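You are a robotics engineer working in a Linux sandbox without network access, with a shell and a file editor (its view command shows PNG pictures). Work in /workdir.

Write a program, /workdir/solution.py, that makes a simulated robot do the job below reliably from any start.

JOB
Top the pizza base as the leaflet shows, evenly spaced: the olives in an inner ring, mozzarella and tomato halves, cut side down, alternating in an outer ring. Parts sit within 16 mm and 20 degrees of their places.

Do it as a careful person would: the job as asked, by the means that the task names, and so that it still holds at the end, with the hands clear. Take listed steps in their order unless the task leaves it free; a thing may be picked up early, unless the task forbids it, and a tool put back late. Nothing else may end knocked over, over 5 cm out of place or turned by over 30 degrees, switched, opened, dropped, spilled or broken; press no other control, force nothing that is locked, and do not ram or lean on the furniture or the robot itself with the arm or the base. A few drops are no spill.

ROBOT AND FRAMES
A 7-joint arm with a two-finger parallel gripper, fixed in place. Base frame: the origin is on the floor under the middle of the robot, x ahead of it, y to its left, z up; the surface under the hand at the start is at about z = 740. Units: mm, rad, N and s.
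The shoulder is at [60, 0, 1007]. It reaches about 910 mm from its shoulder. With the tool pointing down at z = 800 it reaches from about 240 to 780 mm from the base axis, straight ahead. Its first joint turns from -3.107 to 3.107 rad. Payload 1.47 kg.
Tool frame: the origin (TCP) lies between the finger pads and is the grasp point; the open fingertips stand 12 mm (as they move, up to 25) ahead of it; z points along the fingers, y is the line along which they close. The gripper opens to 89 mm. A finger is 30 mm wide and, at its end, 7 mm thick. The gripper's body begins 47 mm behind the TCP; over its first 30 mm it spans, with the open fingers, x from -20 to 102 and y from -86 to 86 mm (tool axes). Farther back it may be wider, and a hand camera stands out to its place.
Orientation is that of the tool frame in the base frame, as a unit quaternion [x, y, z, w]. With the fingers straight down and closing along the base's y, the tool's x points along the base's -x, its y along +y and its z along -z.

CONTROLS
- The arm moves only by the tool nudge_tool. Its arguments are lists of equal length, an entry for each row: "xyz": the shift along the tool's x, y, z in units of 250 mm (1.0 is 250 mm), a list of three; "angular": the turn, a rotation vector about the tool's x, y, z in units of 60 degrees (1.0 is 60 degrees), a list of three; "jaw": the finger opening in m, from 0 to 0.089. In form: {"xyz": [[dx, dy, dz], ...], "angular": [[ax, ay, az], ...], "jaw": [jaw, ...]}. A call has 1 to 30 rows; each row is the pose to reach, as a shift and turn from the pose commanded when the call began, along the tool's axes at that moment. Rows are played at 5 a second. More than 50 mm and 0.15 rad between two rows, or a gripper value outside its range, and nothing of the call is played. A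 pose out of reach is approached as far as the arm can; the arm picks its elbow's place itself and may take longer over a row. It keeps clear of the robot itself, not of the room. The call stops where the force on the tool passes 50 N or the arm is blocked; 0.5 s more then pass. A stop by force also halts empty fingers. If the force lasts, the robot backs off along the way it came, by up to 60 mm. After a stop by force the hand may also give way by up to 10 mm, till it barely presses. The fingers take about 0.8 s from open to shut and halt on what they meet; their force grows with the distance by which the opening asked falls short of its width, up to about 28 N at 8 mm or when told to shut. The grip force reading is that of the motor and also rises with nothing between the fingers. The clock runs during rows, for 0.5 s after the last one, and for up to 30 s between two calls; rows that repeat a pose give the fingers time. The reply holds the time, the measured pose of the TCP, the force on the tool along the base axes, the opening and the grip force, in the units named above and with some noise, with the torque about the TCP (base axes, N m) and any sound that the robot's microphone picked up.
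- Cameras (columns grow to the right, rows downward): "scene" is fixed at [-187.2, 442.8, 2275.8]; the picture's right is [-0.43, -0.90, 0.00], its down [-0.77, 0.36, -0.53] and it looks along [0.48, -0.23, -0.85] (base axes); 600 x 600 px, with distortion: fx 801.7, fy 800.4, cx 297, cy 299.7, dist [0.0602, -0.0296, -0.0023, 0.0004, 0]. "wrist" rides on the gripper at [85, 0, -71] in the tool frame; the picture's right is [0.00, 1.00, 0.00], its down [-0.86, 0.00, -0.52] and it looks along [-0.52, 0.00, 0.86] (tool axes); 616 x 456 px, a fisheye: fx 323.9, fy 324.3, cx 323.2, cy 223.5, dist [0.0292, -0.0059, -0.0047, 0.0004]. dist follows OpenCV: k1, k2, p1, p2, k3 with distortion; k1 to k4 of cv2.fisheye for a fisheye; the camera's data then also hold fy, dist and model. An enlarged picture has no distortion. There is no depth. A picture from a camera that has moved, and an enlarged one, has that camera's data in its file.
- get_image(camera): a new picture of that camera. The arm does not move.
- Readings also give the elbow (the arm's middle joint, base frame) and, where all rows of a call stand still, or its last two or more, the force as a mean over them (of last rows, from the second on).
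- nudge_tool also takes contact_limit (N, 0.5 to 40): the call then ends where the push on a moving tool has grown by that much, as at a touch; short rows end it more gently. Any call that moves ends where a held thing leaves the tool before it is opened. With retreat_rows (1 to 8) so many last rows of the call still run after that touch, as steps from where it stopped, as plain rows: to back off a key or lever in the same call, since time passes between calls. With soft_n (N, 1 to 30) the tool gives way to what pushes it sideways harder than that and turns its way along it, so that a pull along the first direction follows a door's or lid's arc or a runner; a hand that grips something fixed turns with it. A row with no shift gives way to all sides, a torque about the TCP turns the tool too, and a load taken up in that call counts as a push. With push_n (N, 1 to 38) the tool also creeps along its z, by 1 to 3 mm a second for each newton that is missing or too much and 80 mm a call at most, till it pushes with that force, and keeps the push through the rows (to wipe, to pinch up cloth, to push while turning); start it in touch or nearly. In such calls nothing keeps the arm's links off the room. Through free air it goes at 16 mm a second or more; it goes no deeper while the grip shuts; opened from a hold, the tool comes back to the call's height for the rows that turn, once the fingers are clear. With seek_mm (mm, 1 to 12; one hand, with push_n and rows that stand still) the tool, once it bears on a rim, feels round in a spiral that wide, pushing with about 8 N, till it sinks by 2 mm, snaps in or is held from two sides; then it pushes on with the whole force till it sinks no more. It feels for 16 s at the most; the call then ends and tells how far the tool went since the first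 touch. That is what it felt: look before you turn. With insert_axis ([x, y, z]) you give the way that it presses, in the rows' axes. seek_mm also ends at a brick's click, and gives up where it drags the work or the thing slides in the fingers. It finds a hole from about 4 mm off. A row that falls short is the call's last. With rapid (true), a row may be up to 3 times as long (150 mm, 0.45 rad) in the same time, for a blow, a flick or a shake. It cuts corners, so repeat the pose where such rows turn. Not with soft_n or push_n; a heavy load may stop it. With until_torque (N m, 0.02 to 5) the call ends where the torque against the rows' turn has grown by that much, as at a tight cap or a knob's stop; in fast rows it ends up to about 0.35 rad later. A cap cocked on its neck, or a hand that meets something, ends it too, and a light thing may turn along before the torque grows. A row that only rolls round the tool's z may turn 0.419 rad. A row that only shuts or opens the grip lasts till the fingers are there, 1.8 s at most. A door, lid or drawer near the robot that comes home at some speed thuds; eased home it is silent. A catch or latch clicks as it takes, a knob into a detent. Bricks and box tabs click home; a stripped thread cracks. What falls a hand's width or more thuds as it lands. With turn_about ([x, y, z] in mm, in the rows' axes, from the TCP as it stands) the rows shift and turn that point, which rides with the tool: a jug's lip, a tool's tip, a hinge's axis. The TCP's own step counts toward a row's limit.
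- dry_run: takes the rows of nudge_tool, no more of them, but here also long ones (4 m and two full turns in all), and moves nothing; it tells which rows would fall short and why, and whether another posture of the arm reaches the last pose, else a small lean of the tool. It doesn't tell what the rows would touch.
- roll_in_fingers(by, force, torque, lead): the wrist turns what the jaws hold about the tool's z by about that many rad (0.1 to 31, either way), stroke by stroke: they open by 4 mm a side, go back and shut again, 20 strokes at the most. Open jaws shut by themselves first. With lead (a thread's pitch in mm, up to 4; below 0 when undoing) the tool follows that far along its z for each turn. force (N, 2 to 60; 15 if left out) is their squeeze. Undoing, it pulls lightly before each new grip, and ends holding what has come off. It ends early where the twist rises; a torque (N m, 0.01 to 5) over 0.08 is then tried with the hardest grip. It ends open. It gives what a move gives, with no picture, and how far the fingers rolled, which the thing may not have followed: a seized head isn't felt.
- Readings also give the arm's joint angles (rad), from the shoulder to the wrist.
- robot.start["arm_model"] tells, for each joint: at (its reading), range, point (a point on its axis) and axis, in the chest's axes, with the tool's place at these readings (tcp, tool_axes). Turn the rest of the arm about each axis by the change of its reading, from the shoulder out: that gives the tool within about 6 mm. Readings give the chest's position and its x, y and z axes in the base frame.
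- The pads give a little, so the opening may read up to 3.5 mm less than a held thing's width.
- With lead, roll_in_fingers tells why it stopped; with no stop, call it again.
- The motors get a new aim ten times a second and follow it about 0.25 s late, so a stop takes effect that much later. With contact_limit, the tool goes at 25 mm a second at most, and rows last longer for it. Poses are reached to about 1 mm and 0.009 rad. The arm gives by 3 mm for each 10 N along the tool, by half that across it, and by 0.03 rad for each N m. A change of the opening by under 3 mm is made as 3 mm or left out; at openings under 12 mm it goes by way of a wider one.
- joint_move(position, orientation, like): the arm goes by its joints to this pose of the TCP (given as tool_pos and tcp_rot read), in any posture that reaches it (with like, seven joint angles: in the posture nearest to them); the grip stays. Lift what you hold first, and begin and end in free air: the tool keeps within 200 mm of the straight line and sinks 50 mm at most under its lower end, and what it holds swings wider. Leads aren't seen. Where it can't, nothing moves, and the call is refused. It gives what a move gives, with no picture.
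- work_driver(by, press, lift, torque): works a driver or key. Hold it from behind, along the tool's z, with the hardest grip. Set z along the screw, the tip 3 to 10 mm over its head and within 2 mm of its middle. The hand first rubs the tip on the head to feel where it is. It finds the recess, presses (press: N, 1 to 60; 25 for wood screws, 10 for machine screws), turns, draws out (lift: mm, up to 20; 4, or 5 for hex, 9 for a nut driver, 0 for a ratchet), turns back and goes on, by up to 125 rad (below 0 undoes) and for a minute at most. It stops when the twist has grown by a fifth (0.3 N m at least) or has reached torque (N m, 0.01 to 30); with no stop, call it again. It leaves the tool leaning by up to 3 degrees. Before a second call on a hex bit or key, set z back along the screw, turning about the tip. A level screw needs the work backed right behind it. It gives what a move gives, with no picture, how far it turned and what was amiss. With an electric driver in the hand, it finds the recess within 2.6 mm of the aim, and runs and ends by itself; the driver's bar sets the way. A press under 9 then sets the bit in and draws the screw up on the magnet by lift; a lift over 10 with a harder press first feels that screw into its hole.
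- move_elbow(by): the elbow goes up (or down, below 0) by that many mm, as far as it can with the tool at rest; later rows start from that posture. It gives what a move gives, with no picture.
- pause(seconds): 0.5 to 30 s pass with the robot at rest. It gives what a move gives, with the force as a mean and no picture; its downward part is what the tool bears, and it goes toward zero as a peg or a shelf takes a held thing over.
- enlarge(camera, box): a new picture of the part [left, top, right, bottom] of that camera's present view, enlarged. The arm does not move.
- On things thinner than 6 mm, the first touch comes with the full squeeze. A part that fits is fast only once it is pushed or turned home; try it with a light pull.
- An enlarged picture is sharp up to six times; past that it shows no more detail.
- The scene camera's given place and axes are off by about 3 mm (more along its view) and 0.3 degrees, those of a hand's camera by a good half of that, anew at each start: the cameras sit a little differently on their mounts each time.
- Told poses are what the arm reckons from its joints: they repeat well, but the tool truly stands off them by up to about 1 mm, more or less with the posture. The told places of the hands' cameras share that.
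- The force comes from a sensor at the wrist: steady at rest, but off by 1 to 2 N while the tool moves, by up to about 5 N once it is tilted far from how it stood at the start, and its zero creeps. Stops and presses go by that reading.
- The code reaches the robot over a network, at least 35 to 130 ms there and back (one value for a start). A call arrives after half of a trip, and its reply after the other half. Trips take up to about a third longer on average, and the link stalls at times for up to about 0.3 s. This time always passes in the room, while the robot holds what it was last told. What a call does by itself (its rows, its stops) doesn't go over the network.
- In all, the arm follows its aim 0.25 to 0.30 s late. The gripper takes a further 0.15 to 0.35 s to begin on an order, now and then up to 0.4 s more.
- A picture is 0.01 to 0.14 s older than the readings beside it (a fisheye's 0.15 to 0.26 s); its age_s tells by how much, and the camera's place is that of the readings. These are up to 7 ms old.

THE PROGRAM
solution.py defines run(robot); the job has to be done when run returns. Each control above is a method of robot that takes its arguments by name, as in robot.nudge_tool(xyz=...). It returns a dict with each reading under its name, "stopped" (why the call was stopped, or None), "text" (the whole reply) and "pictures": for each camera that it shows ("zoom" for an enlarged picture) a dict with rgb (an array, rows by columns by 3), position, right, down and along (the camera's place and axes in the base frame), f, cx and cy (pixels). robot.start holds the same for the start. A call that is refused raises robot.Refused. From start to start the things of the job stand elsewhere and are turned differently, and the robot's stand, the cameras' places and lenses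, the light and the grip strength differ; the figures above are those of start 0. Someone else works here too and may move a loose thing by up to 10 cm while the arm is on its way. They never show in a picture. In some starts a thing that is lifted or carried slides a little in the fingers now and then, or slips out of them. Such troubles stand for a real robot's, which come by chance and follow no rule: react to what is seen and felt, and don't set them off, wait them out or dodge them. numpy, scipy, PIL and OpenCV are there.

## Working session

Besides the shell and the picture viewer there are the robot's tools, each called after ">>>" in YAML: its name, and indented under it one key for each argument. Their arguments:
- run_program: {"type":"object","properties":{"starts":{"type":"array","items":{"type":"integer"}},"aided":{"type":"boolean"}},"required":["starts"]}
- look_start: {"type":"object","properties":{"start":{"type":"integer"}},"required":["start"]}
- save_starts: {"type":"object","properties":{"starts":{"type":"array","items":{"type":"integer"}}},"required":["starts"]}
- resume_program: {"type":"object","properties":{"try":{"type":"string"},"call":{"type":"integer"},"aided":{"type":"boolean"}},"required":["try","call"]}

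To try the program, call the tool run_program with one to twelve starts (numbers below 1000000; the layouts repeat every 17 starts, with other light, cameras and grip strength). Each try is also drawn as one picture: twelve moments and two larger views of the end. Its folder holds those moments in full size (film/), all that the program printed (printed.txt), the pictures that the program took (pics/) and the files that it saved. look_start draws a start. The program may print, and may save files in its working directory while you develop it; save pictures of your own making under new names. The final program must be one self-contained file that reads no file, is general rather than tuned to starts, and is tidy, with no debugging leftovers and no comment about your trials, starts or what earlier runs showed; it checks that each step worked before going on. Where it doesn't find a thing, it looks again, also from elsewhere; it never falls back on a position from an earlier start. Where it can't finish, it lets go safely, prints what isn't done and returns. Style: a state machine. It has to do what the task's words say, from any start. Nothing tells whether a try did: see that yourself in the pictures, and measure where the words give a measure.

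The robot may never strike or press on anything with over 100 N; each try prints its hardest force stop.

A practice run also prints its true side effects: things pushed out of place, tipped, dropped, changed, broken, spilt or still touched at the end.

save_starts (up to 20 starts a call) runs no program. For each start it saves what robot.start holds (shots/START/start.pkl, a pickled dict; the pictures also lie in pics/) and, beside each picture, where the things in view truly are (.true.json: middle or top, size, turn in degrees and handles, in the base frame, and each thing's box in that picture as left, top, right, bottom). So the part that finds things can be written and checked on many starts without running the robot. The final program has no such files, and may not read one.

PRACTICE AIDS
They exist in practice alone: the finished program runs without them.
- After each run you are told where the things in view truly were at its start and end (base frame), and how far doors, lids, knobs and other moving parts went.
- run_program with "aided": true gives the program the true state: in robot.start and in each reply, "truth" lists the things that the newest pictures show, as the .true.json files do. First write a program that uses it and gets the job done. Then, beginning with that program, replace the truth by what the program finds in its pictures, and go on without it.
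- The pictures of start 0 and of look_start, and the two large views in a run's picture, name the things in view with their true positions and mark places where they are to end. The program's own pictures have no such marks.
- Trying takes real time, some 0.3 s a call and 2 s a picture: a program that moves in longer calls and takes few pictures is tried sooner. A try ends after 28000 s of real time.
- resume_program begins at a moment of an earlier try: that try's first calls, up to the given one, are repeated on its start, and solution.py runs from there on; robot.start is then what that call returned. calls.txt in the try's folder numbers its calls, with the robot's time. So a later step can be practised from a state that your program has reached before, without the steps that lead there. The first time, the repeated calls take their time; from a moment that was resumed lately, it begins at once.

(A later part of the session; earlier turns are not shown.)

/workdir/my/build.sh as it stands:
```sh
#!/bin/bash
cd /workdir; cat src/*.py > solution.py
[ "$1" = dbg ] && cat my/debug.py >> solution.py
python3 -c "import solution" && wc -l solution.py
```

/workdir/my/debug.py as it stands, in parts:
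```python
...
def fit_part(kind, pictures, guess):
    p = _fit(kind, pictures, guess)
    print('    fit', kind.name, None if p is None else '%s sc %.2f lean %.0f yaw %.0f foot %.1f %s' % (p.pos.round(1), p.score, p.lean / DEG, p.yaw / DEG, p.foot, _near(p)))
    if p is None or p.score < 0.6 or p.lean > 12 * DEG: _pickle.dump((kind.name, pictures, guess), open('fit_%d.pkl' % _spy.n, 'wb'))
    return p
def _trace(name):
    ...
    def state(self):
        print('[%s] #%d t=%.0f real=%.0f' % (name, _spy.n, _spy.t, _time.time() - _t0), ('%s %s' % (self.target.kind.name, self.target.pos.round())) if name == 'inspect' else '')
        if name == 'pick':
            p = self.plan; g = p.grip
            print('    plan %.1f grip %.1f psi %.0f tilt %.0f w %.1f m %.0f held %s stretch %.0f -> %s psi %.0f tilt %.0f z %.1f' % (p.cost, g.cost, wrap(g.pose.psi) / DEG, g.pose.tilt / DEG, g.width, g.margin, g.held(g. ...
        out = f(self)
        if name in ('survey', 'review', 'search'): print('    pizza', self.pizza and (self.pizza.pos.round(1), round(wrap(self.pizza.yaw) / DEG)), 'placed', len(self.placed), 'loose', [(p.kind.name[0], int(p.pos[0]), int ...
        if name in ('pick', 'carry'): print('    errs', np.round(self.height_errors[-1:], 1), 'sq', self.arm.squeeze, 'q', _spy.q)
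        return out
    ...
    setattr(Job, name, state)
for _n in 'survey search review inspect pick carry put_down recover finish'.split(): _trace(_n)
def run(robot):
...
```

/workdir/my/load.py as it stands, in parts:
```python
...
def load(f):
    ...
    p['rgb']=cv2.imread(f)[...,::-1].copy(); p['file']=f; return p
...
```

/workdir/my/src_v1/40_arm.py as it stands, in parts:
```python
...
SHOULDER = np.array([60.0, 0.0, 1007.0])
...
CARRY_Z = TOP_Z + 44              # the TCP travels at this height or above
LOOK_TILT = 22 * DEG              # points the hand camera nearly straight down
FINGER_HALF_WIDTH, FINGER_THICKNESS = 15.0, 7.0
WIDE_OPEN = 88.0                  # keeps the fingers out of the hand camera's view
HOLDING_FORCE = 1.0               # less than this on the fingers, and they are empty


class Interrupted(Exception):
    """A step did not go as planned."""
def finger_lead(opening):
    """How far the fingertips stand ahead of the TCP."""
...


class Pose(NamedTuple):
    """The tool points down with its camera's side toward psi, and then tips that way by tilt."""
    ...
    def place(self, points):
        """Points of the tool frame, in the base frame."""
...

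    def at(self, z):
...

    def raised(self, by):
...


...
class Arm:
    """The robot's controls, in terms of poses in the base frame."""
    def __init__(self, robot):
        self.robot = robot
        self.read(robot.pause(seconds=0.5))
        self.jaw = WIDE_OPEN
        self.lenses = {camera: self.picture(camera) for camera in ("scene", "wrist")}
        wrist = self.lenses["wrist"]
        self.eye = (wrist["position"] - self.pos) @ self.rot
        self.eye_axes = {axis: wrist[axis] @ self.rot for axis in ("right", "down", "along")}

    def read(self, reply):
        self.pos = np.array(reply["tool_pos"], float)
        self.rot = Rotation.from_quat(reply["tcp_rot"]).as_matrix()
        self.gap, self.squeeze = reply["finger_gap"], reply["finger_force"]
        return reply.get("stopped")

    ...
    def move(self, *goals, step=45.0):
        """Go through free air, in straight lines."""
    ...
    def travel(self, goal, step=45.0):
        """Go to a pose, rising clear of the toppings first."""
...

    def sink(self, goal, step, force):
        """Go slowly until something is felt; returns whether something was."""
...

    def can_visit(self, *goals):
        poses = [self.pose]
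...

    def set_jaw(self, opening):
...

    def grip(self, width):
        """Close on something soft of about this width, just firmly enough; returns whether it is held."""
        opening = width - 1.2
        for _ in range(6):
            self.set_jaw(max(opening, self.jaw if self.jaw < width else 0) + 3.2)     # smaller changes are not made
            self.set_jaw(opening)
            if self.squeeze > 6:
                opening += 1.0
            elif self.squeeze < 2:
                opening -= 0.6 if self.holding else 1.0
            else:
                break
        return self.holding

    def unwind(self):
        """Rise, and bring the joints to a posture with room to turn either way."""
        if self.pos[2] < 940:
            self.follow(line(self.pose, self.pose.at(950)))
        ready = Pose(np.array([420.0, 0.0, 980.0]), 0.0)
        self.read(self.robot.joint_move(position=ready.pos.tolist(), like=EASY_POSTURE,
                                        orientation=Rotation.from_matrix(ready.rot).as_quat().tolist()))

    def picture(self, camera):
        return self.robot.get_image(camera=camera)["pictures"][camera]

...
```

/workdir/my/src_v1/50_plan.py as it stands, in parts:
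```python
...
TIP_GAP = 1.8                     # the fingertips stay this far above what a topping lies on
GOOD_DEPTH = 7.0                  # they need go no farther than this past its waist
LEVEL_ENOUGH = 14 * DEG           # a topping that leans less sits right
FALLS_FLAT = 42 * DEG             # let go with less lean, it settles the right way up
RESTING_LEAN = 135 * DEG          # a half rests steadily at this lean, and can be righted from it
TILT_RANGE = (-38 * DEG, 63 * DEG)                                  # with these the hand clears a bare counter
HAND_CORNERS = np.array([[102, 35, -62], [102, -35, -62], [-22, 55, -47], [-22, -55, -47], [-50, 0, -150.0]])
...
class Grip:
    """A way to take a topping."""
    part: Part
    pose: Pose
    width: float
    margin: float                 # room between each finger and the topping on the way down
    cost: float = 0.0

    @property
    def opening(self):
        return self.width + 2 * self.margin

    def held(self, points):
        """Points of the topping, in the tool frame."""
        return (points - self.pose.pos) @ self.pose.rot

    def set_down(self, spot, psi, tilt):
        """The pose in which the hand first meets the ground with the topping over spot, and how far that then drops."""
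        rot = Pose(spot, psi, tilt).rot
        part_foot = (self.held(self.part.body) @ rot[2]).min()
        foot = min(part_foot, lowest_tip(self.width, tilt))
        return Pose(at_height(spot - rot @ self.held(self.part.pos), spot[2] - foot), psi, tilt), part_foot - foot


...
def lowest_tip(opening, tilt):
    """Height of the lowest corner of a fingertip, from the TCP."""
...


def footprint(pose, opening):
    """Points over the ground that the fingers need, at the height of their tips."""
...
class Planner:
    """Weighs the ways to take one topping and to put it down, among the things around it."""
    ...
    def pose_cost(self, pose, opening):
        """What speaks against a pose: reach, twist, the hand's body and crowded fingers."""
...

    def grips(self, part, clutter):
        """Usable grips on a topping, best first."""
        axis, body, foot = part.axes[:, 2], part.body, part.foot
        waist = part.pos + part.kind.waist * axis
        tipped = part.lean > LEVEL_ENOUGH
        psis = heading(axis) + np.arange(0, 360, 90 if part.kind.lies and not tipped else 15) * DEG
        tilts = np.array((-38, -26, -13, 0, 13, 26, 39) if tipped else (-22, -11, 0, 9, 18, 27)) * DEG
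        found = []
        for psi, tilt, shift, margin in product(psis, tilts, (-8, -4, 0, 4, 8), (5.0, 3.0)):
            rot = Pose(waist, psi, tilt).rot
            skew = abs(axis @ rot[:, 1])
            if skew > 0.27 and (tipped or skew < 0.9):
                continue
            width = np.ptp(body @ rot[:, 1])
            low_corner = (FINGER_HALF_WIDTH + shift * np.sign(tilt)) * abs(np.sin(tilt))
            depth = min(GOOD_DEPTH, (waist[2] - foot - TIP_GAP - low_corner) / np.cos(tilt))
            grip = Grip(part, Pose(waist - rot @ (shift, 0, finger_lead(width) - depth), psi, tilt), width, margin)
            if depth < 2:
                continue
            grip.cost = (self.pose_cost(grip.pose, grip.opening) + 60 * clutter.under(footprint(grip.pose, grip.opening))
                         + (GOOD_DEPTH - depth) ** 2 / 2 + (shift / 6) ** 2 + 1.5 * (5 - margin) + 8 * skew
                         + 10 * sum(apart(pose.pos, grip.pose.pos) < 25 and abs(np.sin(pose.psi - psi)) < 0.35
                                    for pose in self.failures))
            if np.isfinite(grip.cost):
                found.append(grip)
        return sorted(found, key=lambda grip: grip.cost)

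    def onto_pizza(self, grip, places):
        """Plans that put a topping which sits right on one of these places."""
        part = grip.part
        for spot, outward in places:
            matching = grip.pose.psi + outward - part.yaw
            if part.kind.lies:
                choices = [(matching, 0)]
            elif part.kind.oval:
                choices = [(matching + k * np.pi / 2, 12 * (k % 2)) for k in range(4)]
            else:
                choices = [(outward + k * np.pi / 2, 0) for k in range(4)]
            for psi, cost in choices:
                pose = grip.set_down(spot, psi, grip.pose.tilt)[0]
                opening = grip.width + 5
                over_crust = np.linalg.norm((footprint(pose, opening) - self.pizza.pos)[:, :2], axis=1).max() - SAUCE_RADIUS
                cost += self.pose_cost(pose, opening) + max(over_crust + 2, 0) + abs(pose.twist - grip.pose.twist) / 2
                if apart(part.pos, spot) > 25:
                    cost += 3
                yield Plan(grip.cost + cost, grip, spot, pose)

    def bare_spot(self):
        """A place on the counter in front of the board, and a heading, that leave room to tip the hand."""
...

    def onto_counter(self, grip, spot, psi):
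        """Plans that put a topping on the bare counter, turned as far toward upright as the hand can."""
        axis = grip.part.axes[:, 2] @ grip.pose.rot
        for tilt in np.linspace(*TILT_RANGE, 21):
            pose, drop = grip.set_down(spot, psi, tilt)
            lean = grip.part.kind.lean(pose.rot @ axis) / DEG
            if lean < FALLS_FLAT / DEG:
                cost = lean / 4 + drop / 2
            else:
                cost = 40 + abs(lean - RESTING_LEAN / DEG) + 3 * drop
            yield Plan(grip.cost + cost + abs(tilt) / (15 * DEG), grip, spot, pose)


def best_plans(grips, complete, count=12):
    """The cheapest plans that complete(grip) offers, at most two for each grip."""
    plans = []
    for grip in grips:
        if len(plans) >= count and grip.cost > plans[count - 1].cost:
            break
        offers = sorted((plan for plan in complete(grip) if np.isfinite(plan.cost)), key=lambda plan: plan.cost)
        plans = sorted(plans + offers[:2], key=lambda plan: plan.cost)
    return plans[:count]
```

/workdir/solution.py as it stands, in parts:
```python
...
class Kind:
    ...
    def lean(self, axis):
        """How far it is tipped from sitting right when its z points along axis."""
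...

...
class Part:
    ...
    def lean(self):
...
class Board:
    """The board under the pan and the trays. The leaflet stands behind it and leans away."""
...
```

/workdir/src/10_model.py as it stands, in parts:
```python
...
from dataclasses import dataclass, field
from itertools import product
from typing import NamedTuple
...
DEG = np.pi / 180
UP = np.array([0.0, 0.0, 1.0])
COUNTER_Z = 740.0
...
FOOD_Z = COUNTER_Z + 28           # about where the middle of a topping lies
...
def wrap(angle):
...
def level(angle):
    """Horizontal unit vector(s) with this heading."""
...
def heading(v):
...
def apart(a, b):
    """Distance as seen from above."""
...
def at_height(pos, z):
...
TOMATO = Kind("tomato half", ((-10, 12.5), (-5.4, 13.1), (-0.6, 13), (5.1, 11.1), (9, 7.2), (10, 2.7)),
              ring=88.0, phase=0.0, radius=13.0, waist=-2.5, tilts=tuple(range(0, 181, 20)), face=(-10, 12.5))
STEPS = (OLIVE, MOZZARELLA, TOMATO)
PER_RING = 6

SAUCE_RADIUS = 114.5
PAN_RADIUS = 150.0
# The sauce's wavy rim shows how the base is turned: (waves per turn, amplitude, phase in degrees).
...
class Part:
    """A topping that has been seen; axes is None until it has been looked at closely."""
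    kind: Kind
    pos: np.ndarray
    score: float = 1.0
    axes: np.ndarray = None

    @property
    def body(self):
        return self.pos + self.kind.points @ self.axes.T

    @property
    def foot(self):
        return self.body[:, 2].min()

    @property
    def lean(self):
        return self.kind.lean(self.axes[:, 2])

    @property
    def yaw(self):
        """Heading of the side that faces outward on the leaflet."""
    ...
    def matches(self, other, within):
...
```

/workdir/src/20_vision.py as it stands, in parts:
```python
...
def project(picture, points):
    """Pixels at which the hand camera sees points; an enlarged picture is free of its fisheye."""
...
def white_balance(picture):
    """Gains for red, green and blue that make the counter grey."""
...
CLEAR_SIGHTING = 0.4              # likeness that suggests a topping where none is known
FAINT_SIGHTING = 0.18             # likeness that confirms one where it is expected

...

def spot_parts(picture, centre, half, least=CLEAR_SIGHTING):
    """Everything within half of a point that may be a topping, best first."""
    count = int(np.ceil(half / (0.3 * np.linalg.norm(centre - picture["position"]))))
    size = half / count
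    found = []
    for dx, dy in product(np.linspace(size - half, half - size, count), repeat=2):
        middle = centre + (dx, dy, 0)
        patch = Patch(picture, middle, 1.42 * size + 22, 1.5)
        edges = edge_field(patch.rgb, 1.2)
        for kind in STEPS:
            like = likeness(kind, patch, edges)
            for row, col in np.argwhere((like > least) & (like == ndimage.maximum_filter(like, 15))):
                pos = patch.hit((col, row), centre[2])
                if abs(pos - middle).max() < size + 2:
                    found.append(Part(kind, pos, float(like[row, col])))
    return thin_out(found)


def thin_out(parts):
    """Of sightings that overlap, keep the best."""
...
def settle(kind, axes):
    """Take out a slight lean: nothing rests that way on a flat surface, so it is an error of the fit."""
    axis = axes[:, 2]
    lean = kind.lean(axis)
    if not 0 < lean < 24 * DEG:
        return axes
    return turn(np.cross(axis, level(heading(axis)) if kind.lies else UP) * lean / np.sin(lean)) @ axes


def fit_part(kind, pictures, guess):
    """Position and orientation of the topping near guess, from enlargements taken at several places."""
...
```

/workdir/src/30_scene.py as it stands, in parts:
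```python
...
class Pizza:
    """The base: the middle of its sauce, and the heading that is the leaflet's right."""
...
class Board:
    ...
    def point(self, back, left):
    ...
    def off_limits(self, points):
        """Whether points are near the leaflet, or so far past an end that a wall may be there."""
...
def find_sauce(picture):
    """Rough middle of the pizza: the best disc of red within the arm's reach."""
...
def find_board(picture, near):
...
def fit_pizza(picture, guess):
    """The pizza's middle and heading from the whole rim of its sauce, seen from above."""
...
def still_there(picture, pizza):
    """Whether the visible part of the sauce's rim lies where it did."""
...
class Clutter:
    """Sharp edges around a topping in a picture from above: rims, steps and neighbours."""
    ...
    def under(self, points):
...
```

```bash
cd /workdir && python3 - <<'E'
def sub(f,a,b):
    s=open(f).read(); assert s.count(a)==1,(f,a,s.count(a))
    open(f,'w').write(s.replace(a,b))
def between(f,a,b,new):
    s=open(f).read(); i=s.index(a); j=s.index(b,i) if b else len(s)
    open(f,'w').write(s[:i]+new+s[j:])

# ---- arm
f='src/40_arm.py'
sub(f,'''HOLDING_FORCE = 1.0               # less than this on the fingers, and they are empty
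''','''PINCH = 3.2                       # closing by this much too far holds soft food without harming it
HOLDING_FORCE = 1.0               # less than this on the fingers, and they are empty
''')
between(f,'''        self.lenses = {''','''    def read(''','''        self.lens = robot.get_image(camera="wrist")["pictures"]["wrist"]
        self.gains = white_balance(self.lens)
        self.eye = (self.lens["position"] - self.pos) @ self.rot
        self.eye_axes = {axis: self.lens[axis] @ self.rot for axis in ("right", "down", "along")}

''')
between(f,'''        opening = width - 1.2''','''    def unwind(''','''        self.set_jaw(width - PINCH)
        if self.holding and self.squeeze < 2.5:
            width = self.gap
            self.set_jaw(width + 4)                                 # the jaws make no small changes
            self.set_jaw(width - PINCH)
        return self.holding

    def let_go(self, opening):
        """Open no wider than there is room for, and rise clear."""
        self.set_jaw(opening)
        self.move(self.pose.at(max(self.pos[2], CARRY_Z)), step=12)
        self.jaw = WIDE_OPEN

''')
between(f,'''    def picture(self, camera):''',None,'''    def balanced(self, picture):
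        return dict(picture, rgb=picture["rgb"] * self.gains)

    def picture(self):
        return self.balanced(self.robot.get_image(camera="wrist")["pictures"]["wrist"])

    def enlarge(self, point, half):
        """An enlarged picture of what lies within half of a point."""
        lens = dict(self.lens, position=self.pos + self.rot @ self.eye,
                    **{axis: self.rot @ v for axis, v in self.eye_axes.items()})
        middle = project(lens, point)
        reach = half * lens["f"] / np.linalg.norm(point - lens["position"])
        box = np.clip([middle - reach, middle + reach], 0, lens["rgb"].shape[1::-1]).round().astype(int)
        if min(box[1] - box[0]) < 24:
            return self.picture()
        return self.balanced(self.robot.enlarge(camera="wrist", box=box.ravel().tolist())["pictures"]["zoom"])

    def hover(self, point, height, back=0.0, left=0.0):
        """Bring the hand camera over a point, or beside that, as nearly as the arm can."""
        psi = heading(point) + (np.pi / 2 if apart(point, UP) < 480 else 0)
        aim = Pose(point + height * UP - back * level(psi) + left * level(psi + np.pi / 2), psi, LOOK_TILT)
        pos = aim.place(-self.eye)
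        outward, reach, z = level(heading(pos)), max(apart(pos, UP), 255), max(pos[2], CARRY_Z)
        while reach > 400 and aim._replace(pos=reach * outward + z * UP).stretch > 625:
            reach -= 10
        self.travel(aim._replace(pos=reach * outward + z * UP))

    def look(self, point, half, height, back=0.0, left=0.0):
        self.hover(point, height, back, left)
        return self.enlarge(point, half)
''')

# ---- plan
f='src/50_plan.py'
sub(f,'''LEVEL_ENOUGH = 14 * DEG           # a topping that leans less sits right
FALLS_FLAT = 42 * DEG             # let go with less lean, it settles the right way up
''','''FALLS_FLAT = 42 * DEG             # let go with less lean, it settles the right way up
PROPPED = 65 * DEG                # a half that keeps a smaller lean has something under its cut
''')
sub(f,'''    cost: float = 0.0

''','''    slack: float                  # room under the fingertips
    cost: float = 0.0

''')
between(f,'''    def grips(self, part, clutter):''','''    def onto_pizza(''','''    def setbacks(self, pose):
        """How much a pose is like those in which a grip has failed."""
        return sum((abs(other.rot[:, 1] @ pose.rot[:, 1]) > 0.94)
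                   * (1 + int(other.rot[:, 2] @ pose.rot[:, 2] > 0.99) + int(apart(other.pos, pose.pos) < 3))
                   for other in self.failures if apart(other.pos, pose.pos) < 30)

    def grips(self, part, clutter):
        """Usable grips on a topping, best first."""
        kind, axis, body = part.kind, part.axes[:, 2], part.body
        waist = part.pos + kind.waist * axis
        floors = np.array([UP, axis] if kind is TOMATO and part.lean < PROPPED else [UP]).T
        psis = heading(axis if part.tipped or kind.lies else part.pos) + np.arange(0, 360, 90 if kind.lies and not part.tipped else 15) * DEG
        tilts = np.array((-38, -26, -13, 0, 13, 26, 39) if part.tipped else (-22, -11, 0, 9, 18, 27)) * DEG
        found = []
        for psi, tilt, shift, margin in product(psis, tilts, (-8, -4, 0, 4, 8), (5.0, 3.0)):
            rot = Pose(waist, psi, tilt).rot
            skew = abs(axis @ rot[:, 1])
            if skew > 0.27 and (part.tipped or skew < 0.9):
                continue
            width = 2 * kind.radius if kind.oval else np.ptp(body @ rot[:, 1])
            span = FINGER_HALF_WIDTH, width / 2 + margin + FINGER_THICKNESS, 0
            tips = waist + (np.multiply(list(product((-1, 1), (-1, 1), (0,))), span) - (shift, 0, 0)) @ rot.T
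            room, descent = (tips @ floors).min(0) - (body @ floors).min(0), np.maximum(-rot[:, 2] @ floors, 0.1)
            depth = min(GOOD_DEPTH, *(room - TIP_GAP) / descent)
            if depth < 1:
                continue
            pose = Pose(waist - rot @ (shift, 0, finger_lead(width) - depth), psi, tilt)
            grip = Grip(part, pose, width, margin, min((room - depth * descent) / floors[2]))
            grip.cost = (self.pose_cost(pose, grip.opening) + 60 * clutter.under(footprint(pose, grip.opening))
                         + (GOOD_DEPTH - depth) ** 2 / 2 + (shift / 6) ** 2 + 1.5 * (5 - margin) + 8 * skew * (skew < 0.9)
                         + 6 * self.setbacks(pose))
            if np.isfinite(grip.cost):
                found.append(grip)
        return sorted(found, key=lambda grip: grip.cost)

''')
between(f,'''def best_plans(''',None,'''def best_plans(grips, complete, count=16):
    """The cheapest plans that complete(grip) offers, one for each way to hold the hand."""
    plans = []
    for grip in grips:
        if len(plans) >= count and grip.cost > plans[count - 1].cost:
            break
        rivals = [plan for plan in plans if plan.grip.pose[1:] == grip.pose[1:]]
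        best = min([*rivals, *complete(grip)], key=lambda plan: plan.cost, default=None)
        if best and np.isfinite(best.cost):
            plans = [plan for plan in plans if plan.grip.pose[1:] != grip.pose[1:]]
            plans = sorted([*plans, best], key=lambda plan: plan.cost)
    return plans[:count]
''')
E
git diff 2>/dev/null | head -0; grep -n "8 \* skew" src/50_plan.py my/src_v1/50_plan.py
```

```text
src/50_plan.py:113:                         + (GOOD_DEPTH - depth) ** 2 / 2 + (shift / 6) ** 2 + 1.5 * (5 - margin) + 8 * skew * (skew < 0.9)
my/src_v1/50_plan.py:103:                         + (GOOD_DEPTH - depth) ** 2 / 2 + (shift / 6) ** 2 + 1.5 * (5 - margin) + 8 * skew
```

```bash
cd /workdir && python3 - <<'E'
def sub(f,a,b):
    s=open(f).read(); assert s.count(a)==1,(f,a,s.count(a))
    open(f,'w').write(s.replace(a,b))
f='src/50_plan.py'
sub(f,"8 * skew * (skew < 0.9)","8 * skew")
sub(f,"heading(axis if part.tipped or kind.lies else part.pos)","heading(axis)")
sub(f,'''    def held(self, points):''','''    @property
    def touch(self):
        """The pose in which the open fingertips should meet what is under them."""
        tilt = self.pose.tilt
        return self.pose.raised(lowest_tip(self.width, tilt) - lowest_tip(self.opening, tilt) - self.slack)

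    def held(self, points):''')
E
cat > src/60_job.py <<'E'


# ---------------------------------------------------------------- the job

MOST_PICKS, MOST_UPSETS, MOST_VAIN_SWEEPS = 70, 25, 4


class Job:
    """The state machine. Each state is a method that returns the next one, or None at the end."""

    def __init__(self, robot):
        self.arm = Arm(robot)
        self.board = self.pizza = None
        self.loose = []           # toppings seen, but not yet checked to be in their places
        self.placed = {}          # (kind, index of the place) -> the topping checked there
        self.target = self.plan = None
        self.origin = None        # while a topping is carried, the pose in which it was taken
        self.reviewed = False     # no topping has been handled since the last look at the whole pizza
        self.step = STEPS[0]
        self.abandoned = set()    # kinds of which no more can be found or taken
        self.misses = []          # sightings that came to nothing
        self.failures = []        # poses in which a grip failed
        self.height_errors = []   # felt minus seen height, for each topping taken
        self.picks = self.upsets = self.vain_sweeps = self.corrections = 0

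    def run(self):
        state = self.begin
        while state:
            try:
                state = state()
            except (Interrupted, self.arm.robot.Refused) as trouble:
                print(f"{state.__name__}: {trouble}")
                self.upsets += 1
                state = self.recover if self.upsets <= MOST_UPSETS + 3 else None
        missing = [f"{len(self.free_places(kind))} x {kind.name}" for kind in STEPS if self.free_places(kind)]
        print("Not done: " + ", ".join(missing) + " not in place." if missing else "The pizza is topped.")

    # ------------------------------------------------------------ states that look

    def begin(self):
        self.arm.unwind()
        return self.locate

    def locate(self):
        """Find the pizza and its board from high above, trying other viewpoints if need be."""
        arm = self.arm
        for y in (0.0, 250.0, -250.0):
            arm.hover(np.array([560.0 - 40 * (self.upsets % 3), y, FOOD_Z]), 400)
            middle = find_sauce(arm.picture())
            if middle is not None:
                arm.hover(middle, 420)
                board = find_board(arm.picture(), middle)
                if board:
                    self.pizza, self.board = Pizza(middle), board
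                    return self.survey
        raise Interrupted("no pizza in sight")

    def survey(self):
        """Sweep the board and the counter before it for loose toppings; after a vain sweep, from other places."""
        half, height = (135, 300) if self.vain_sweeps < 2 else (210, 360)
        back, left = ((20, 0), (70, 50), (40, -50))[self.vain_sweeps % 3]
        seen = []
        for row, way in ((60, 1), (-185, -1)):
            for column in way * np.linspace(-1, 1, 4) * (self.board.half_length - 100):
                middle = at_height(self.board.point(row, column), FOOD_Z)
                picture = self.arm.look(middle, half + 25, height, back, left)
                seen += spot_parts(picture, middle, half, LIKELY_SIGHTING if self.vain_sweeps else CLEAR_SIGHTING)
        self.loose = [part for part in thin_out(seen) if self.is_news(part)
                      and not self.board.off_limits(at_height(part.pos, COUNTER_Z))]
        return self.review

    def review(self):
        """Look at the whole pizza from above: where it lies, and whether what was placed is still there."""
        self.pizza, picture = self.measure_pizza()
        seen = [part for part in spot_parts(picture, self.pizza.pos + 10 * UP, 130, FAINT_SIGHTING) if self.on_pizza(part.pos)]
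        strays = [part for part in seen if part.score > CLEAR_SIGHTING]
        for key, part in list(self.placed.items()):
            if not (any(part.matches(other, 5) for other in seen) and self.place_of(part, LOOSE_FIT) == key):
                del self.placed[key]
                strays.append(Part(part.kind, part.pos, 0.0))
        self.loose = [part for part in self.loose if not self.on_pizza(part.pos)]
        self.loose += [part for part in thin_out(strays) if self.is_news(part)]
        self.reviewed = True
        return self.choose

    def choose(self):
        """Decide which topping comes next. Strays on the pizza go first, and a step ends with a review."""
        open_steps = [kind for kind in STEPS if self.free_places(kind) and kind not in self.abandoned]
        step = open_steps[0] if open_steps else None
        if step is not self.step and not self.reviewed:
            return self.review
        self.step = step
        if not step:
            return self.finish
        wanted = [part for part in self.loose if self.on_pizza(part.pos)] or [part for part in self.loose if part.kind is step]
        if not wanted:
            self.vain_sweeps += 1
            if self.vain_sweeps <= MOST_VAIN_SWEEPS:
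                return self.locate
            self.abandoned.add(step)
            self.vain_sweeps = 0
            return self.choose
        # Far toppings leave the hand the least choice, so they go while there is most choice of places.
        self.target = max(wanted, key=lambda part: apart(part.pos, SHOULDER) + 3000 * min(part.score, 0.55) - 150 * self.tries(part))
        return self.inspect

    def inspect(self):
        """Measure the target from three sides; accept it where it is, or plan to move it."""
        self.loose = [part for part in self.loose if part is not self.target]
        kind, guess = self.target.kind, self.target.pos
        top = self.arm.look(guess, 75, 160)
        seen = spot_parts(top, guess, 65, LIKELY_SIGHTING)
        near = [part for part in seen if part.matches(self.target, 45) and not self.is_placed(part)]
        part = None
        if near:
            guess = min(near, key=lambda other: apart(other.pos, guess) - 40 * other.score).pos
            part = fit_part(kind, [top] + [self.arm.look(guess, 40, 155, 30, left) for left in (-120, 120)], guess)
        if not part:
            self.misses.append(self.target)
            self.reviewed = self.reviewed and not self.on_pizza(self.target.pos)
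            return self.choose
        clutter = Clutter(top, part)
        part.pos = part.pos + self.height_error * UP
        self.target = part
        self.loose = [other for other in self.loose if not other.matches(part, 18)]
        key = self.place_of(part, CLOSE_FIT if self.corrections < 2 else LOOSE_FIT)
        if key and key not in self.placed:
            self.placed[key] = part
            self.corrections = self.vain_sweeps = 0
            return self.choose
        if self.picks >= MOST_PICKS:
            return self.finish
        self.plan = self.make_plan(part, clutter, [other for other in seen if other.score > 0.5])
        if not self.plan:
            print(f"no way to take the {kind.name} at {part.pos.round()}")
            self.misses.append(part)
            return self.choose
        return self.pick

    # ------------------------------------------------------------ states that handle

    def pick(self):
        """Make sure that the topping is still there, feel for the ground beside it, grip it and lift it."""
        arm, grip, part = self.arm, self.plan.grip, self.target
        self.picks += 1
        self.corrections += self.on_pizza(part.pos)
        self.reviewed = False
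        arm.jaw = grip.opening
        arm.travel(grip.pose.at(CARRY_Z))
        seen = spot_parts(arm.enlarge(part.pos, 45), part.pos, 20, FAINT_SIGHTING)
        if self.tries(part) < 2 and not any(part.matches(other, 7) for other in seen):
            return self.retry("it is no longer where it was")
        felt = self.feel_ground(grip)
        if felt is None:
            return self.retry("the fingers did not meet the ground where they should")
        arm.move(grip.pose.raised(felt))
        if not arm.grip(grip.width):
            return self.retry("the fingers hold nothing")
        if not part.tipped:
            self.height_errors.append(felt + self.height_error)
        self.origin = arm.pose
        arm.move(arm.pose.raised(10), step=5)
        return self.carry

    def carry(self):
        """Take the topping low across the board, and check the pizza before going down on it."""
        arm, goal = self.arm, self.plan.pose.at(CARRY_Z)
        arm.travel(goal, step=30)
        if arm.holding and self.on_pizza(self.plan.spot) and not still_there(arm.picture(), self.pizza):
            now = self.measure_pizza()[0]
            if apart(now.pos, self.pizza.pos) > 4 or abs(wrap(now.yaw - self.pizza.yaw)) > 3 * DEG:
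                raise Interrupted("the pizza has moved")
            arm.travel(goal, step=30)
        if not arm.holding:
            raise Interrupted(f"the {self.target.kind.name} slipped out")
        return self.put_down

    def put_down(self):
        """Set the topping down by feel and let go; it is then inspected where it has come to rest."""
        if not self.lower(self.plan.pose):
            raise Interrupted("something is in the way" if self.arm.holding else f"the {self.target.kind.name} slipped out")
        self.release()
        self.target = Part(self.target.kind, self.plan.spot + 10 * UP)
        return self.inspect

    def recover(self):
        """Put back what is still held, get clear, and start afresh from what can be seen."""
        arm = self.arm
        if self.origin:
            origin, self.origin = self.origin, arm.pose       # should the way back fail too, it is set down here
            if arm.holding:
                arm.travel(origin.at(CARRY_Z), step=30)
                self.lower(origin)
            self.release()
        self.reviewed = False
        arm.unwind()
        arm.jaw = WIDE_OPEN
        return self.locate if self.upsets <= MOST_UPSETS else None

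    def finish(self):
        self.arm.unwind()

    # ------------------------------------------------------------ pieces of states

    def measure_pizza(self):
        """The pizza as seen from right above it, and the picture that shows it."""
        for height, back in ((310, 15), (340, 50), (280, 0)):
            picture = self.arm.look(self.pizza.pos, 150, height, back)
            pizza = fit_pizza(picture, self.pizza.pos)
            if pizza:
                return pizza, picture
        raise Interrupted("the pizza is not where it was")

    def feel_ground(self, grip):
        """Touch down with the fingertips: how much higher than expected that was, or None if it makes no sense."""
        arm, touch = self.arm, grip.touch
        doubt = 6 if self.height_errors else 8
        lowest = touch.at(grip.part.foot - lowest_tip(grip.opening, touch.tilt) - doubt - 5)
        if arm.sink(touch.raised(doubt + 1), 2.5, 3.0) or not arm.sink(lowest, 0.8, 1.5):
            return None
        felt = arm.pos[2] - touch.pos[2]
        return felt if felt < doubt else None

    def lower(self, goal):
        """Lower what is held until it touches; returns whether that was at about the expected height."""
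        if self.arm.sink(goal.raised(9), 3.0, 3.0):
            return False
        self.arm.sink(goal.raised(-7), 0.8, 1.5)
        return True

    def release(self):
        self.origin = None
        self.arm.let_go(self.plan.grip.width + 5)

    def retry(self, why):
        print(f"{self.target.kind.name}: {why}")
        self.failures.append(self.plan.grip.pose)
        self.loose.append(self.target)
        self.arm.let_go(self.plan.grip.opening)
        return self.choose

    def make_plan(self, part, clutter, neighbours):
        """The best plan that the arm can follow: onto the pizza if the topping is ready for it, else onto the counter."""
        known = thin_out([*self.placed.values(), *neighbours])
        known += [other for other in self.loose if apart(other.pos, part.pos) > 70 and other.score > 0.5]
        others = [other for other in known if apart(other.pos, part.pos) > 12]
        planner = Planner(self.board, self.pizza, others, self.failures)
        grips = planner.grips(part, clutter)
        ways = [partial(planner.onto_counter, *planner.bare_spot())]
        if not part.tipped and STEPS.index(part.kind) <= STEPS.index(self.step):
            places = [self.pizza.place(part.kind, index) for index in self.free_places(part.kind)]
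            ways.insert(0, partial(planner.onto_pizza, places))
        for way in ways:
            for plan in best_plans(grips, way):
                if self.arm.can_visit(plan.grip.pose.at(CARRY_Z), plan.grip.pose, plan.pose.at(CARRY_Z), plan.pose):
                    return plan
        return None

    # ------------------------------------------------------------ bookkeeping

    @property
    def height_error(self):
        return float(np.median(self.height_errors[-3:])) if self.height_errors else 0.0

    def on_pizza(self, pos):
        return apart(pos, self.pizza.pos) < SAUCE_RADIUS + 8

    def is_placed(self, part):
        return any(apart(part.pos, other.pos) < 12 for other in self.placed.values())

    def is_news(self, part):
        return not self.is_placed(part) and sum(part.matches(miss, 15) for miss in self.misses) < 3

    def tries(self, part):
        """How many grips have failed where this topping lies."""
        return sum(apart(pose.pos, part.pos) < 30 for pose in self.failures)

    def free_places(self, kind):
        return [index for index in range(PER_RING) if (kind, index) not in self.placed]

    def place_of(self, part, fit):
        """The place in which a measured topping sits right, if any."""
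        shift, angle = fit
        for index in range(PER_RING):
            spot, outward = self.pizza.place(part.kind, index)
            turned = part.kind.lies and abs(wrap(part.yaw - outward)) > angle
            if apart(part.pos, spot) < shift and not part.tipped and not turned:
                return part.kind, index
        return None


def run(robot):
    Job(robot).run()
E
python3 - <<'E'
def sub(f,a,b):
    s=open(f).read(); assert s.count(a)==1,(f,a,s.count(a))
    open(f,'w').write(s.replace(a,b))
sub('/workdir/src/10_model.py','from itertools import product','from functools import partial\nfrom itertools import product')
sub('/workdir/src/10_model.py','PER_RING = 6\n','''PER_RING = 6
CLOSE_FIT = (9.0, 12 * DEG)       # a topping this near its place and heading is left alone
LOOSE_FIT = (12.5, 16 * DEG)      # this near will do where correcting has not helped
''')
sub('/workdir/src/20_vision.py','''FAINT_SIGHTING = 0.18 ''','''LIKELY_SIGHTING = 0.3             # likeness worth a closer look when one is being sought
FAINT_SIGHTING = 0.18 ''')
sub('/workdir/src/20_vision.py','def spot_parts(picture, centre, half, least=CLEAR_SIGHTING):','def spot_parts(picture, centre, half, least):')
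f='/workdir/src/50_plan.py'
sub(f,'''    def onto_pizza(self, grip, places):
        """Plans that put a topping which sits right on one of these places."""
        part = grip.part
        for spot, outward in places:
''','''    def onto_pizza(self, places, grip):
        """Plans that put a topping which sits right on one of these places, if nothing else lies there."""
        part = grip.part
        for spot, outward in places:
            if self.room(spot[None])[0] < part.kind.radius + 2:
                continue
''')
sub(f,'def onto_counter(self, grip, spot, psi):','def onto_counter(self, spot, psi, grip):')
sub('/workdir/my/debug.py',"'survey search review inspect","'locate survey review inspect")
sub('/workdir/my/debug.py',"""        if name in ('survey', 'review', 'search'):""","""        if name == 'locate': print('    board', self.board.pos.round(), round(heading(self.board.back) / DEG, 1), round(self.board.half_depth), round(self.board.half_length), 'gains', self.arm.gains.round(2))
        if name in ('survey', 'review'):""")
sub('/workdir/my/debug.py',"p.lean > 12 * DEG","p.tipped")
sub('/workdir/my/debug.py',"w %.1f m %.0f held","w %.1f m %.0f slack %.1f held")
sub('/workdir/my/debug.py',"g.width, g.margin,","g.width, g.margin, g.slack,")
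E
my/build.sh dbg; ls my runs/011_start0/*.pkl runs/011_start1/*.pkl runs/011_start9/*.pkl
```

```text
1274 solution.py
runs/011_start0/fit_498.pkl
runs/011_start0/fit_512.pkl
runs/011_start0/fit_526.pkl
runs/011_start0/fit_540.pkl
runs/011_start0/fit_552.pkl
runs/011_start0/fit_566.pkl
runs/011_start0/fit_578.pkl
runs/011_start0/fit_592.pkl
runs/011_start0/fit_604.pkl
runs/011_start0/fit_618.pkl
runs/011_start0/fit_630.pkl
runs/011_start0/fit_644.pkl
runs/011_start0/fit_656.pkl
runs/011_start0/fit_670.pkl
runs/011_start0/fit_682.pkl
runs/011_start0/fit_760.pkl
runs/011_start0/fit_773.pkl
runs/011_start1/fit_661.pkl
runs/011_start9/fit_156.pkl
runs/011_start9/fit_513.pkl
runs/011_start9/fit_562.pkl
runs/011_start9/fit_633.pkl

my:
a.png
b.png
base.py
board.png
build.sh
cast_scene.png
cast_wrist.png
debug.py
exp_jaw.py
jawstat.py
leaf.py
load.py
m0.png
m1.png
m2.png
mont.py
prof.py
prof2.py
src_v1
t9.py
t_board.py
t_board2.py
t_cast.py
t_cast2.py
t_fit.py
t_fit2.py
t_fit3.py
t_moz.py
t_pz.py
t_pz2.py
t_pz3.py
t_sig.py
t_sig2.py
t_spot.py
t_spot2.py
t_still.py
t_time.py
t_tom.py
t_tom2.py
v1.py
```

```bash
cd /workdir && python3 - <<'E'
f='src/60_job.py'; s=open(f).read()
a="origin, self.origin = self.origin, arm.pose       # should the way back fail too, it is set down here"
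assert a in s
open(f,'w').write(s.replace(a,"origin, self.origin = self.origin, arm.pose.at(COUNTER_Z + 25)      # here, should the way back fail too"))
E
my/build.sh && cat > my/t_plan.py <<'E'
import sys,pickle,time; sys.path[:0]=['.','my']
from solution import *
for f,pz in (('011_start0/fit_498',(655,30)),('011_start0/fit_512',(655,30)),('011_start0/fit_760',(655,30)),('011_start9/fit_562',(605,-70)),('011_start9/fit_513',(605,-70)),('011_start1/fit_661',(605,-20))):
    name,pics,guess=pickle.load(open(f'runs/{f}.pkl','rb')); kind=[k for k in STEPS if k.name==name][0]
    t=time.time(); p=fit_part(kind,pics,guess); t1=time.time()
    print(f,p.pos.round(1),'lean',round(p.lean/DEG),'hd',round(heading(p.axes[:,2])/DEG),'foot',round(p.foot,1))
    pl=Planner(Board(np.array([*pz,754.]),level(np.float64(0)),160,440),Pizza(np.array([*pz,765.]),0),[],[])
    for rep in range(4):
        grips=pl.grips(p,Clutter(pics[0],p)); plans=best_plans(grips,partial(pl.onto_counter,*pl.bare_spot()))
        q=plans[0]; g=q.grip; h=g.held(p.pos+kind.waist*p.axes[:,2])
        print('   n',len(grips),len(plans),'cost %.1f/%.1f psi %.0f tilt %.0f m %.0f shift %.0f depth %.1f slack %.1f stretch %.0f -> tilt %.0f lean %.0f'%(q.cost,g.cost,wrap(g.pose.psi)/DEG,g.pose.tilt/DEG,g.margin,h[0],finger_lead(g.width)-h[2],g.slack,g.pose.stretch,q.pose.tilt/DEG,kind.lean(q.pose.rot@(p.axes[:,2]@g.pose.rot))/DEG))
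        pl.failures.append(g.pose)
    print('   time',round(t1-t,1),round((time.time()-t1)/4,1))
E
python3 my/t_plan.py
```

```text
1223 solution.py
011_start0/fit_498 [481.7 358.3 758.1] lean 50 hd 169 foot 742.1
   n 24 6 cost 17.2/15.4 psi -11 tilt 26 m 5 shift 8 depth 2.8 slack 1.8 stretch 411 -> tilt -23 lean 1
   n 24 6 cost 25.4/24.4 psi 169 tilt -38 m 5 shift -0 depth 2.7 slack 2.8 stretch 397 -> tilt 12 lean 1
   n 24 6 cost 39.0/36.2 psi -11 tilt 13 m 5 shift 8 depth 1.9 slack 2.8 stretch 438 -> tilt -38 lean 1
   n 24 6 cost 47.2/45.4 psi -11 tilt 26 m 5 shift 8 depth 2.8 slack 1.8 stretch 411 -> tilt -23 lean 1
   time 0.4 0.1
011_start0/fit_512 [481.3 358.4 758.1] lean 50 hd 169 foot 742.1
   n 24 6 cost 17.4/15.6 psi -11 tilt 26 m 5 shift 8 depth 2.8 slack 1.8 stretch 411 -> tilt -23 lean 1
   n 24 6 cost 25.9/25.0 psi 169 tilt -38 m 5 shift 0 depth 2.7 slack 2.8 stretch 397 -> tilt 12 lean 1
   n 24 6 cost 39.1/36.3 psi -11 tilt 13 m 5 shift 8 depth 1.9 slack 2.8 stretch 438 -> tilt -38 lean 1
   n 24 6 cost 47.4/45.6 psi -11 tilt 26 m 5 shift 8 depth 2.8 slack 1.8 stretch 411 -> tilt -23 lean 1
   time 0.4 0.1
011_start0/fit_760 [464.2 269.9 750.3] lean 0 hd -71 foot 740.3
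   n 788 16 cost 1.6/0.9 psi 19 tilt 0 m 5 shift 0 depth 5.7 slack 1.8 stretch 410 -> tilt 2 lean 2
   n 788 16 cost 1.8/1.0 psi -11 tilt 0 m 5 shift 0 depth 5.7 slack 1.8 stretch 410 -> tilt 2 lean 2
   n 788 16 cost 2.4/1.7 psi 49 tilt 0 m 5 shift 4 depth 5.7 slack 1.8 stretch 406 -> tilt 2 lean 2
   n 788 16 cost 2.7/1.9 psi -41 tilt 0 m 5 shift 4 depth 5.7 slack 1.8 stretch 409 -> tilt 2 lean 2
   time 0.3 0.3
011_start9/fit_562 [430.6 166.8 755.7] lean 43 hd -175 foot 739.9
   n 16 4 cost 13.7/13.2 psi 5 tilt 39 m 5 shift -4 depth 4.4 slack 2.5 stretch 209 -> tilt -3 lean 1
   n 16 4 cost 23.8/22.4 psi 5 tilt 26 m 5 shift 4 depth 2.6 slack 2.5 stretch 229 -> tilt -18 lean 1
   n 16 4 cost 36.2/34.7 psi 5 tilt 26 m 5 shift 8 depth 2.4 slack 1.8 stretch 226 -> tilt -18 lean 1
   n 16 4 cost 43.7/43.2 psi 5 tilt 39 m 5 shift -4 depth 4.4 slack 2.5 stretch 209 -> tilt -3 lean 1
   time 0.4 0.0
011_start9/fit_513 [420.3 263.7 752. ] lean 109 hd -174 foot 739.8
   n 200 16 cost 19.1/5.8 psi 171 tilt -13 m 5 shift -4 depth 7.0 slack 1.9 stretch 331 -> tilt 63 lean 37
   n 200 16 cost 25.5/12.7 psi 21 tilt 39 m 5 shift -4 depth 5.5 slack 1.8 stretch 246 -> tilt -38 lean 36
   n 200 16 cost 30.8/20.4 psi 171 tilt -26 m 5 shift -4 depth 3.2 slack 1.8 stretch 300 -> tilt 63 lean 25
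   n 200 16 cost 40.2/25.3 psi 171 tilt -13 m 5 shift -0 depth 7.0 slack 2.8 stretch 333 -> tilt 63 lean 37
   time 0.4 0.2
011_start1/fit_661 [412.  264.1 753.7] lean 137 hd -177 foot 742.2
   n 262 16 cost 23.3/7.1 psi -177 tilt -38 m 5 shift 4 depth 6.0 slack 1.8 stretch 259 -> tilt 63 lean 36
   n 262 16 cost 35.8/21.6 psi 168 tilt -38 m 5 shift 0 depth 2.9 slack 1.8 stretch 285 -> tilt 63 lean 38
   n 262 16 cost 46.4/32.6 psi -177 tilt -38 m 5 shift 0 depth 2.9 slack 1.8 stretch 255 -> tilt 63 lean 36
   n 262 16 cost 54.3/35.6 psi 168 tilt -38 m 5 shift 8 depth 7.0 slack 3.5 stretch 288 -> tilt 63 lean 38
   time 0.4 0.3
```

```bash
cd /workdir && sed -i 's/            if depth < 1:/            if depth < (-1 if part.tipped else 2):/' src/50_plan.py && my/build.sh dbg
```

```text
1274 solution.py
```

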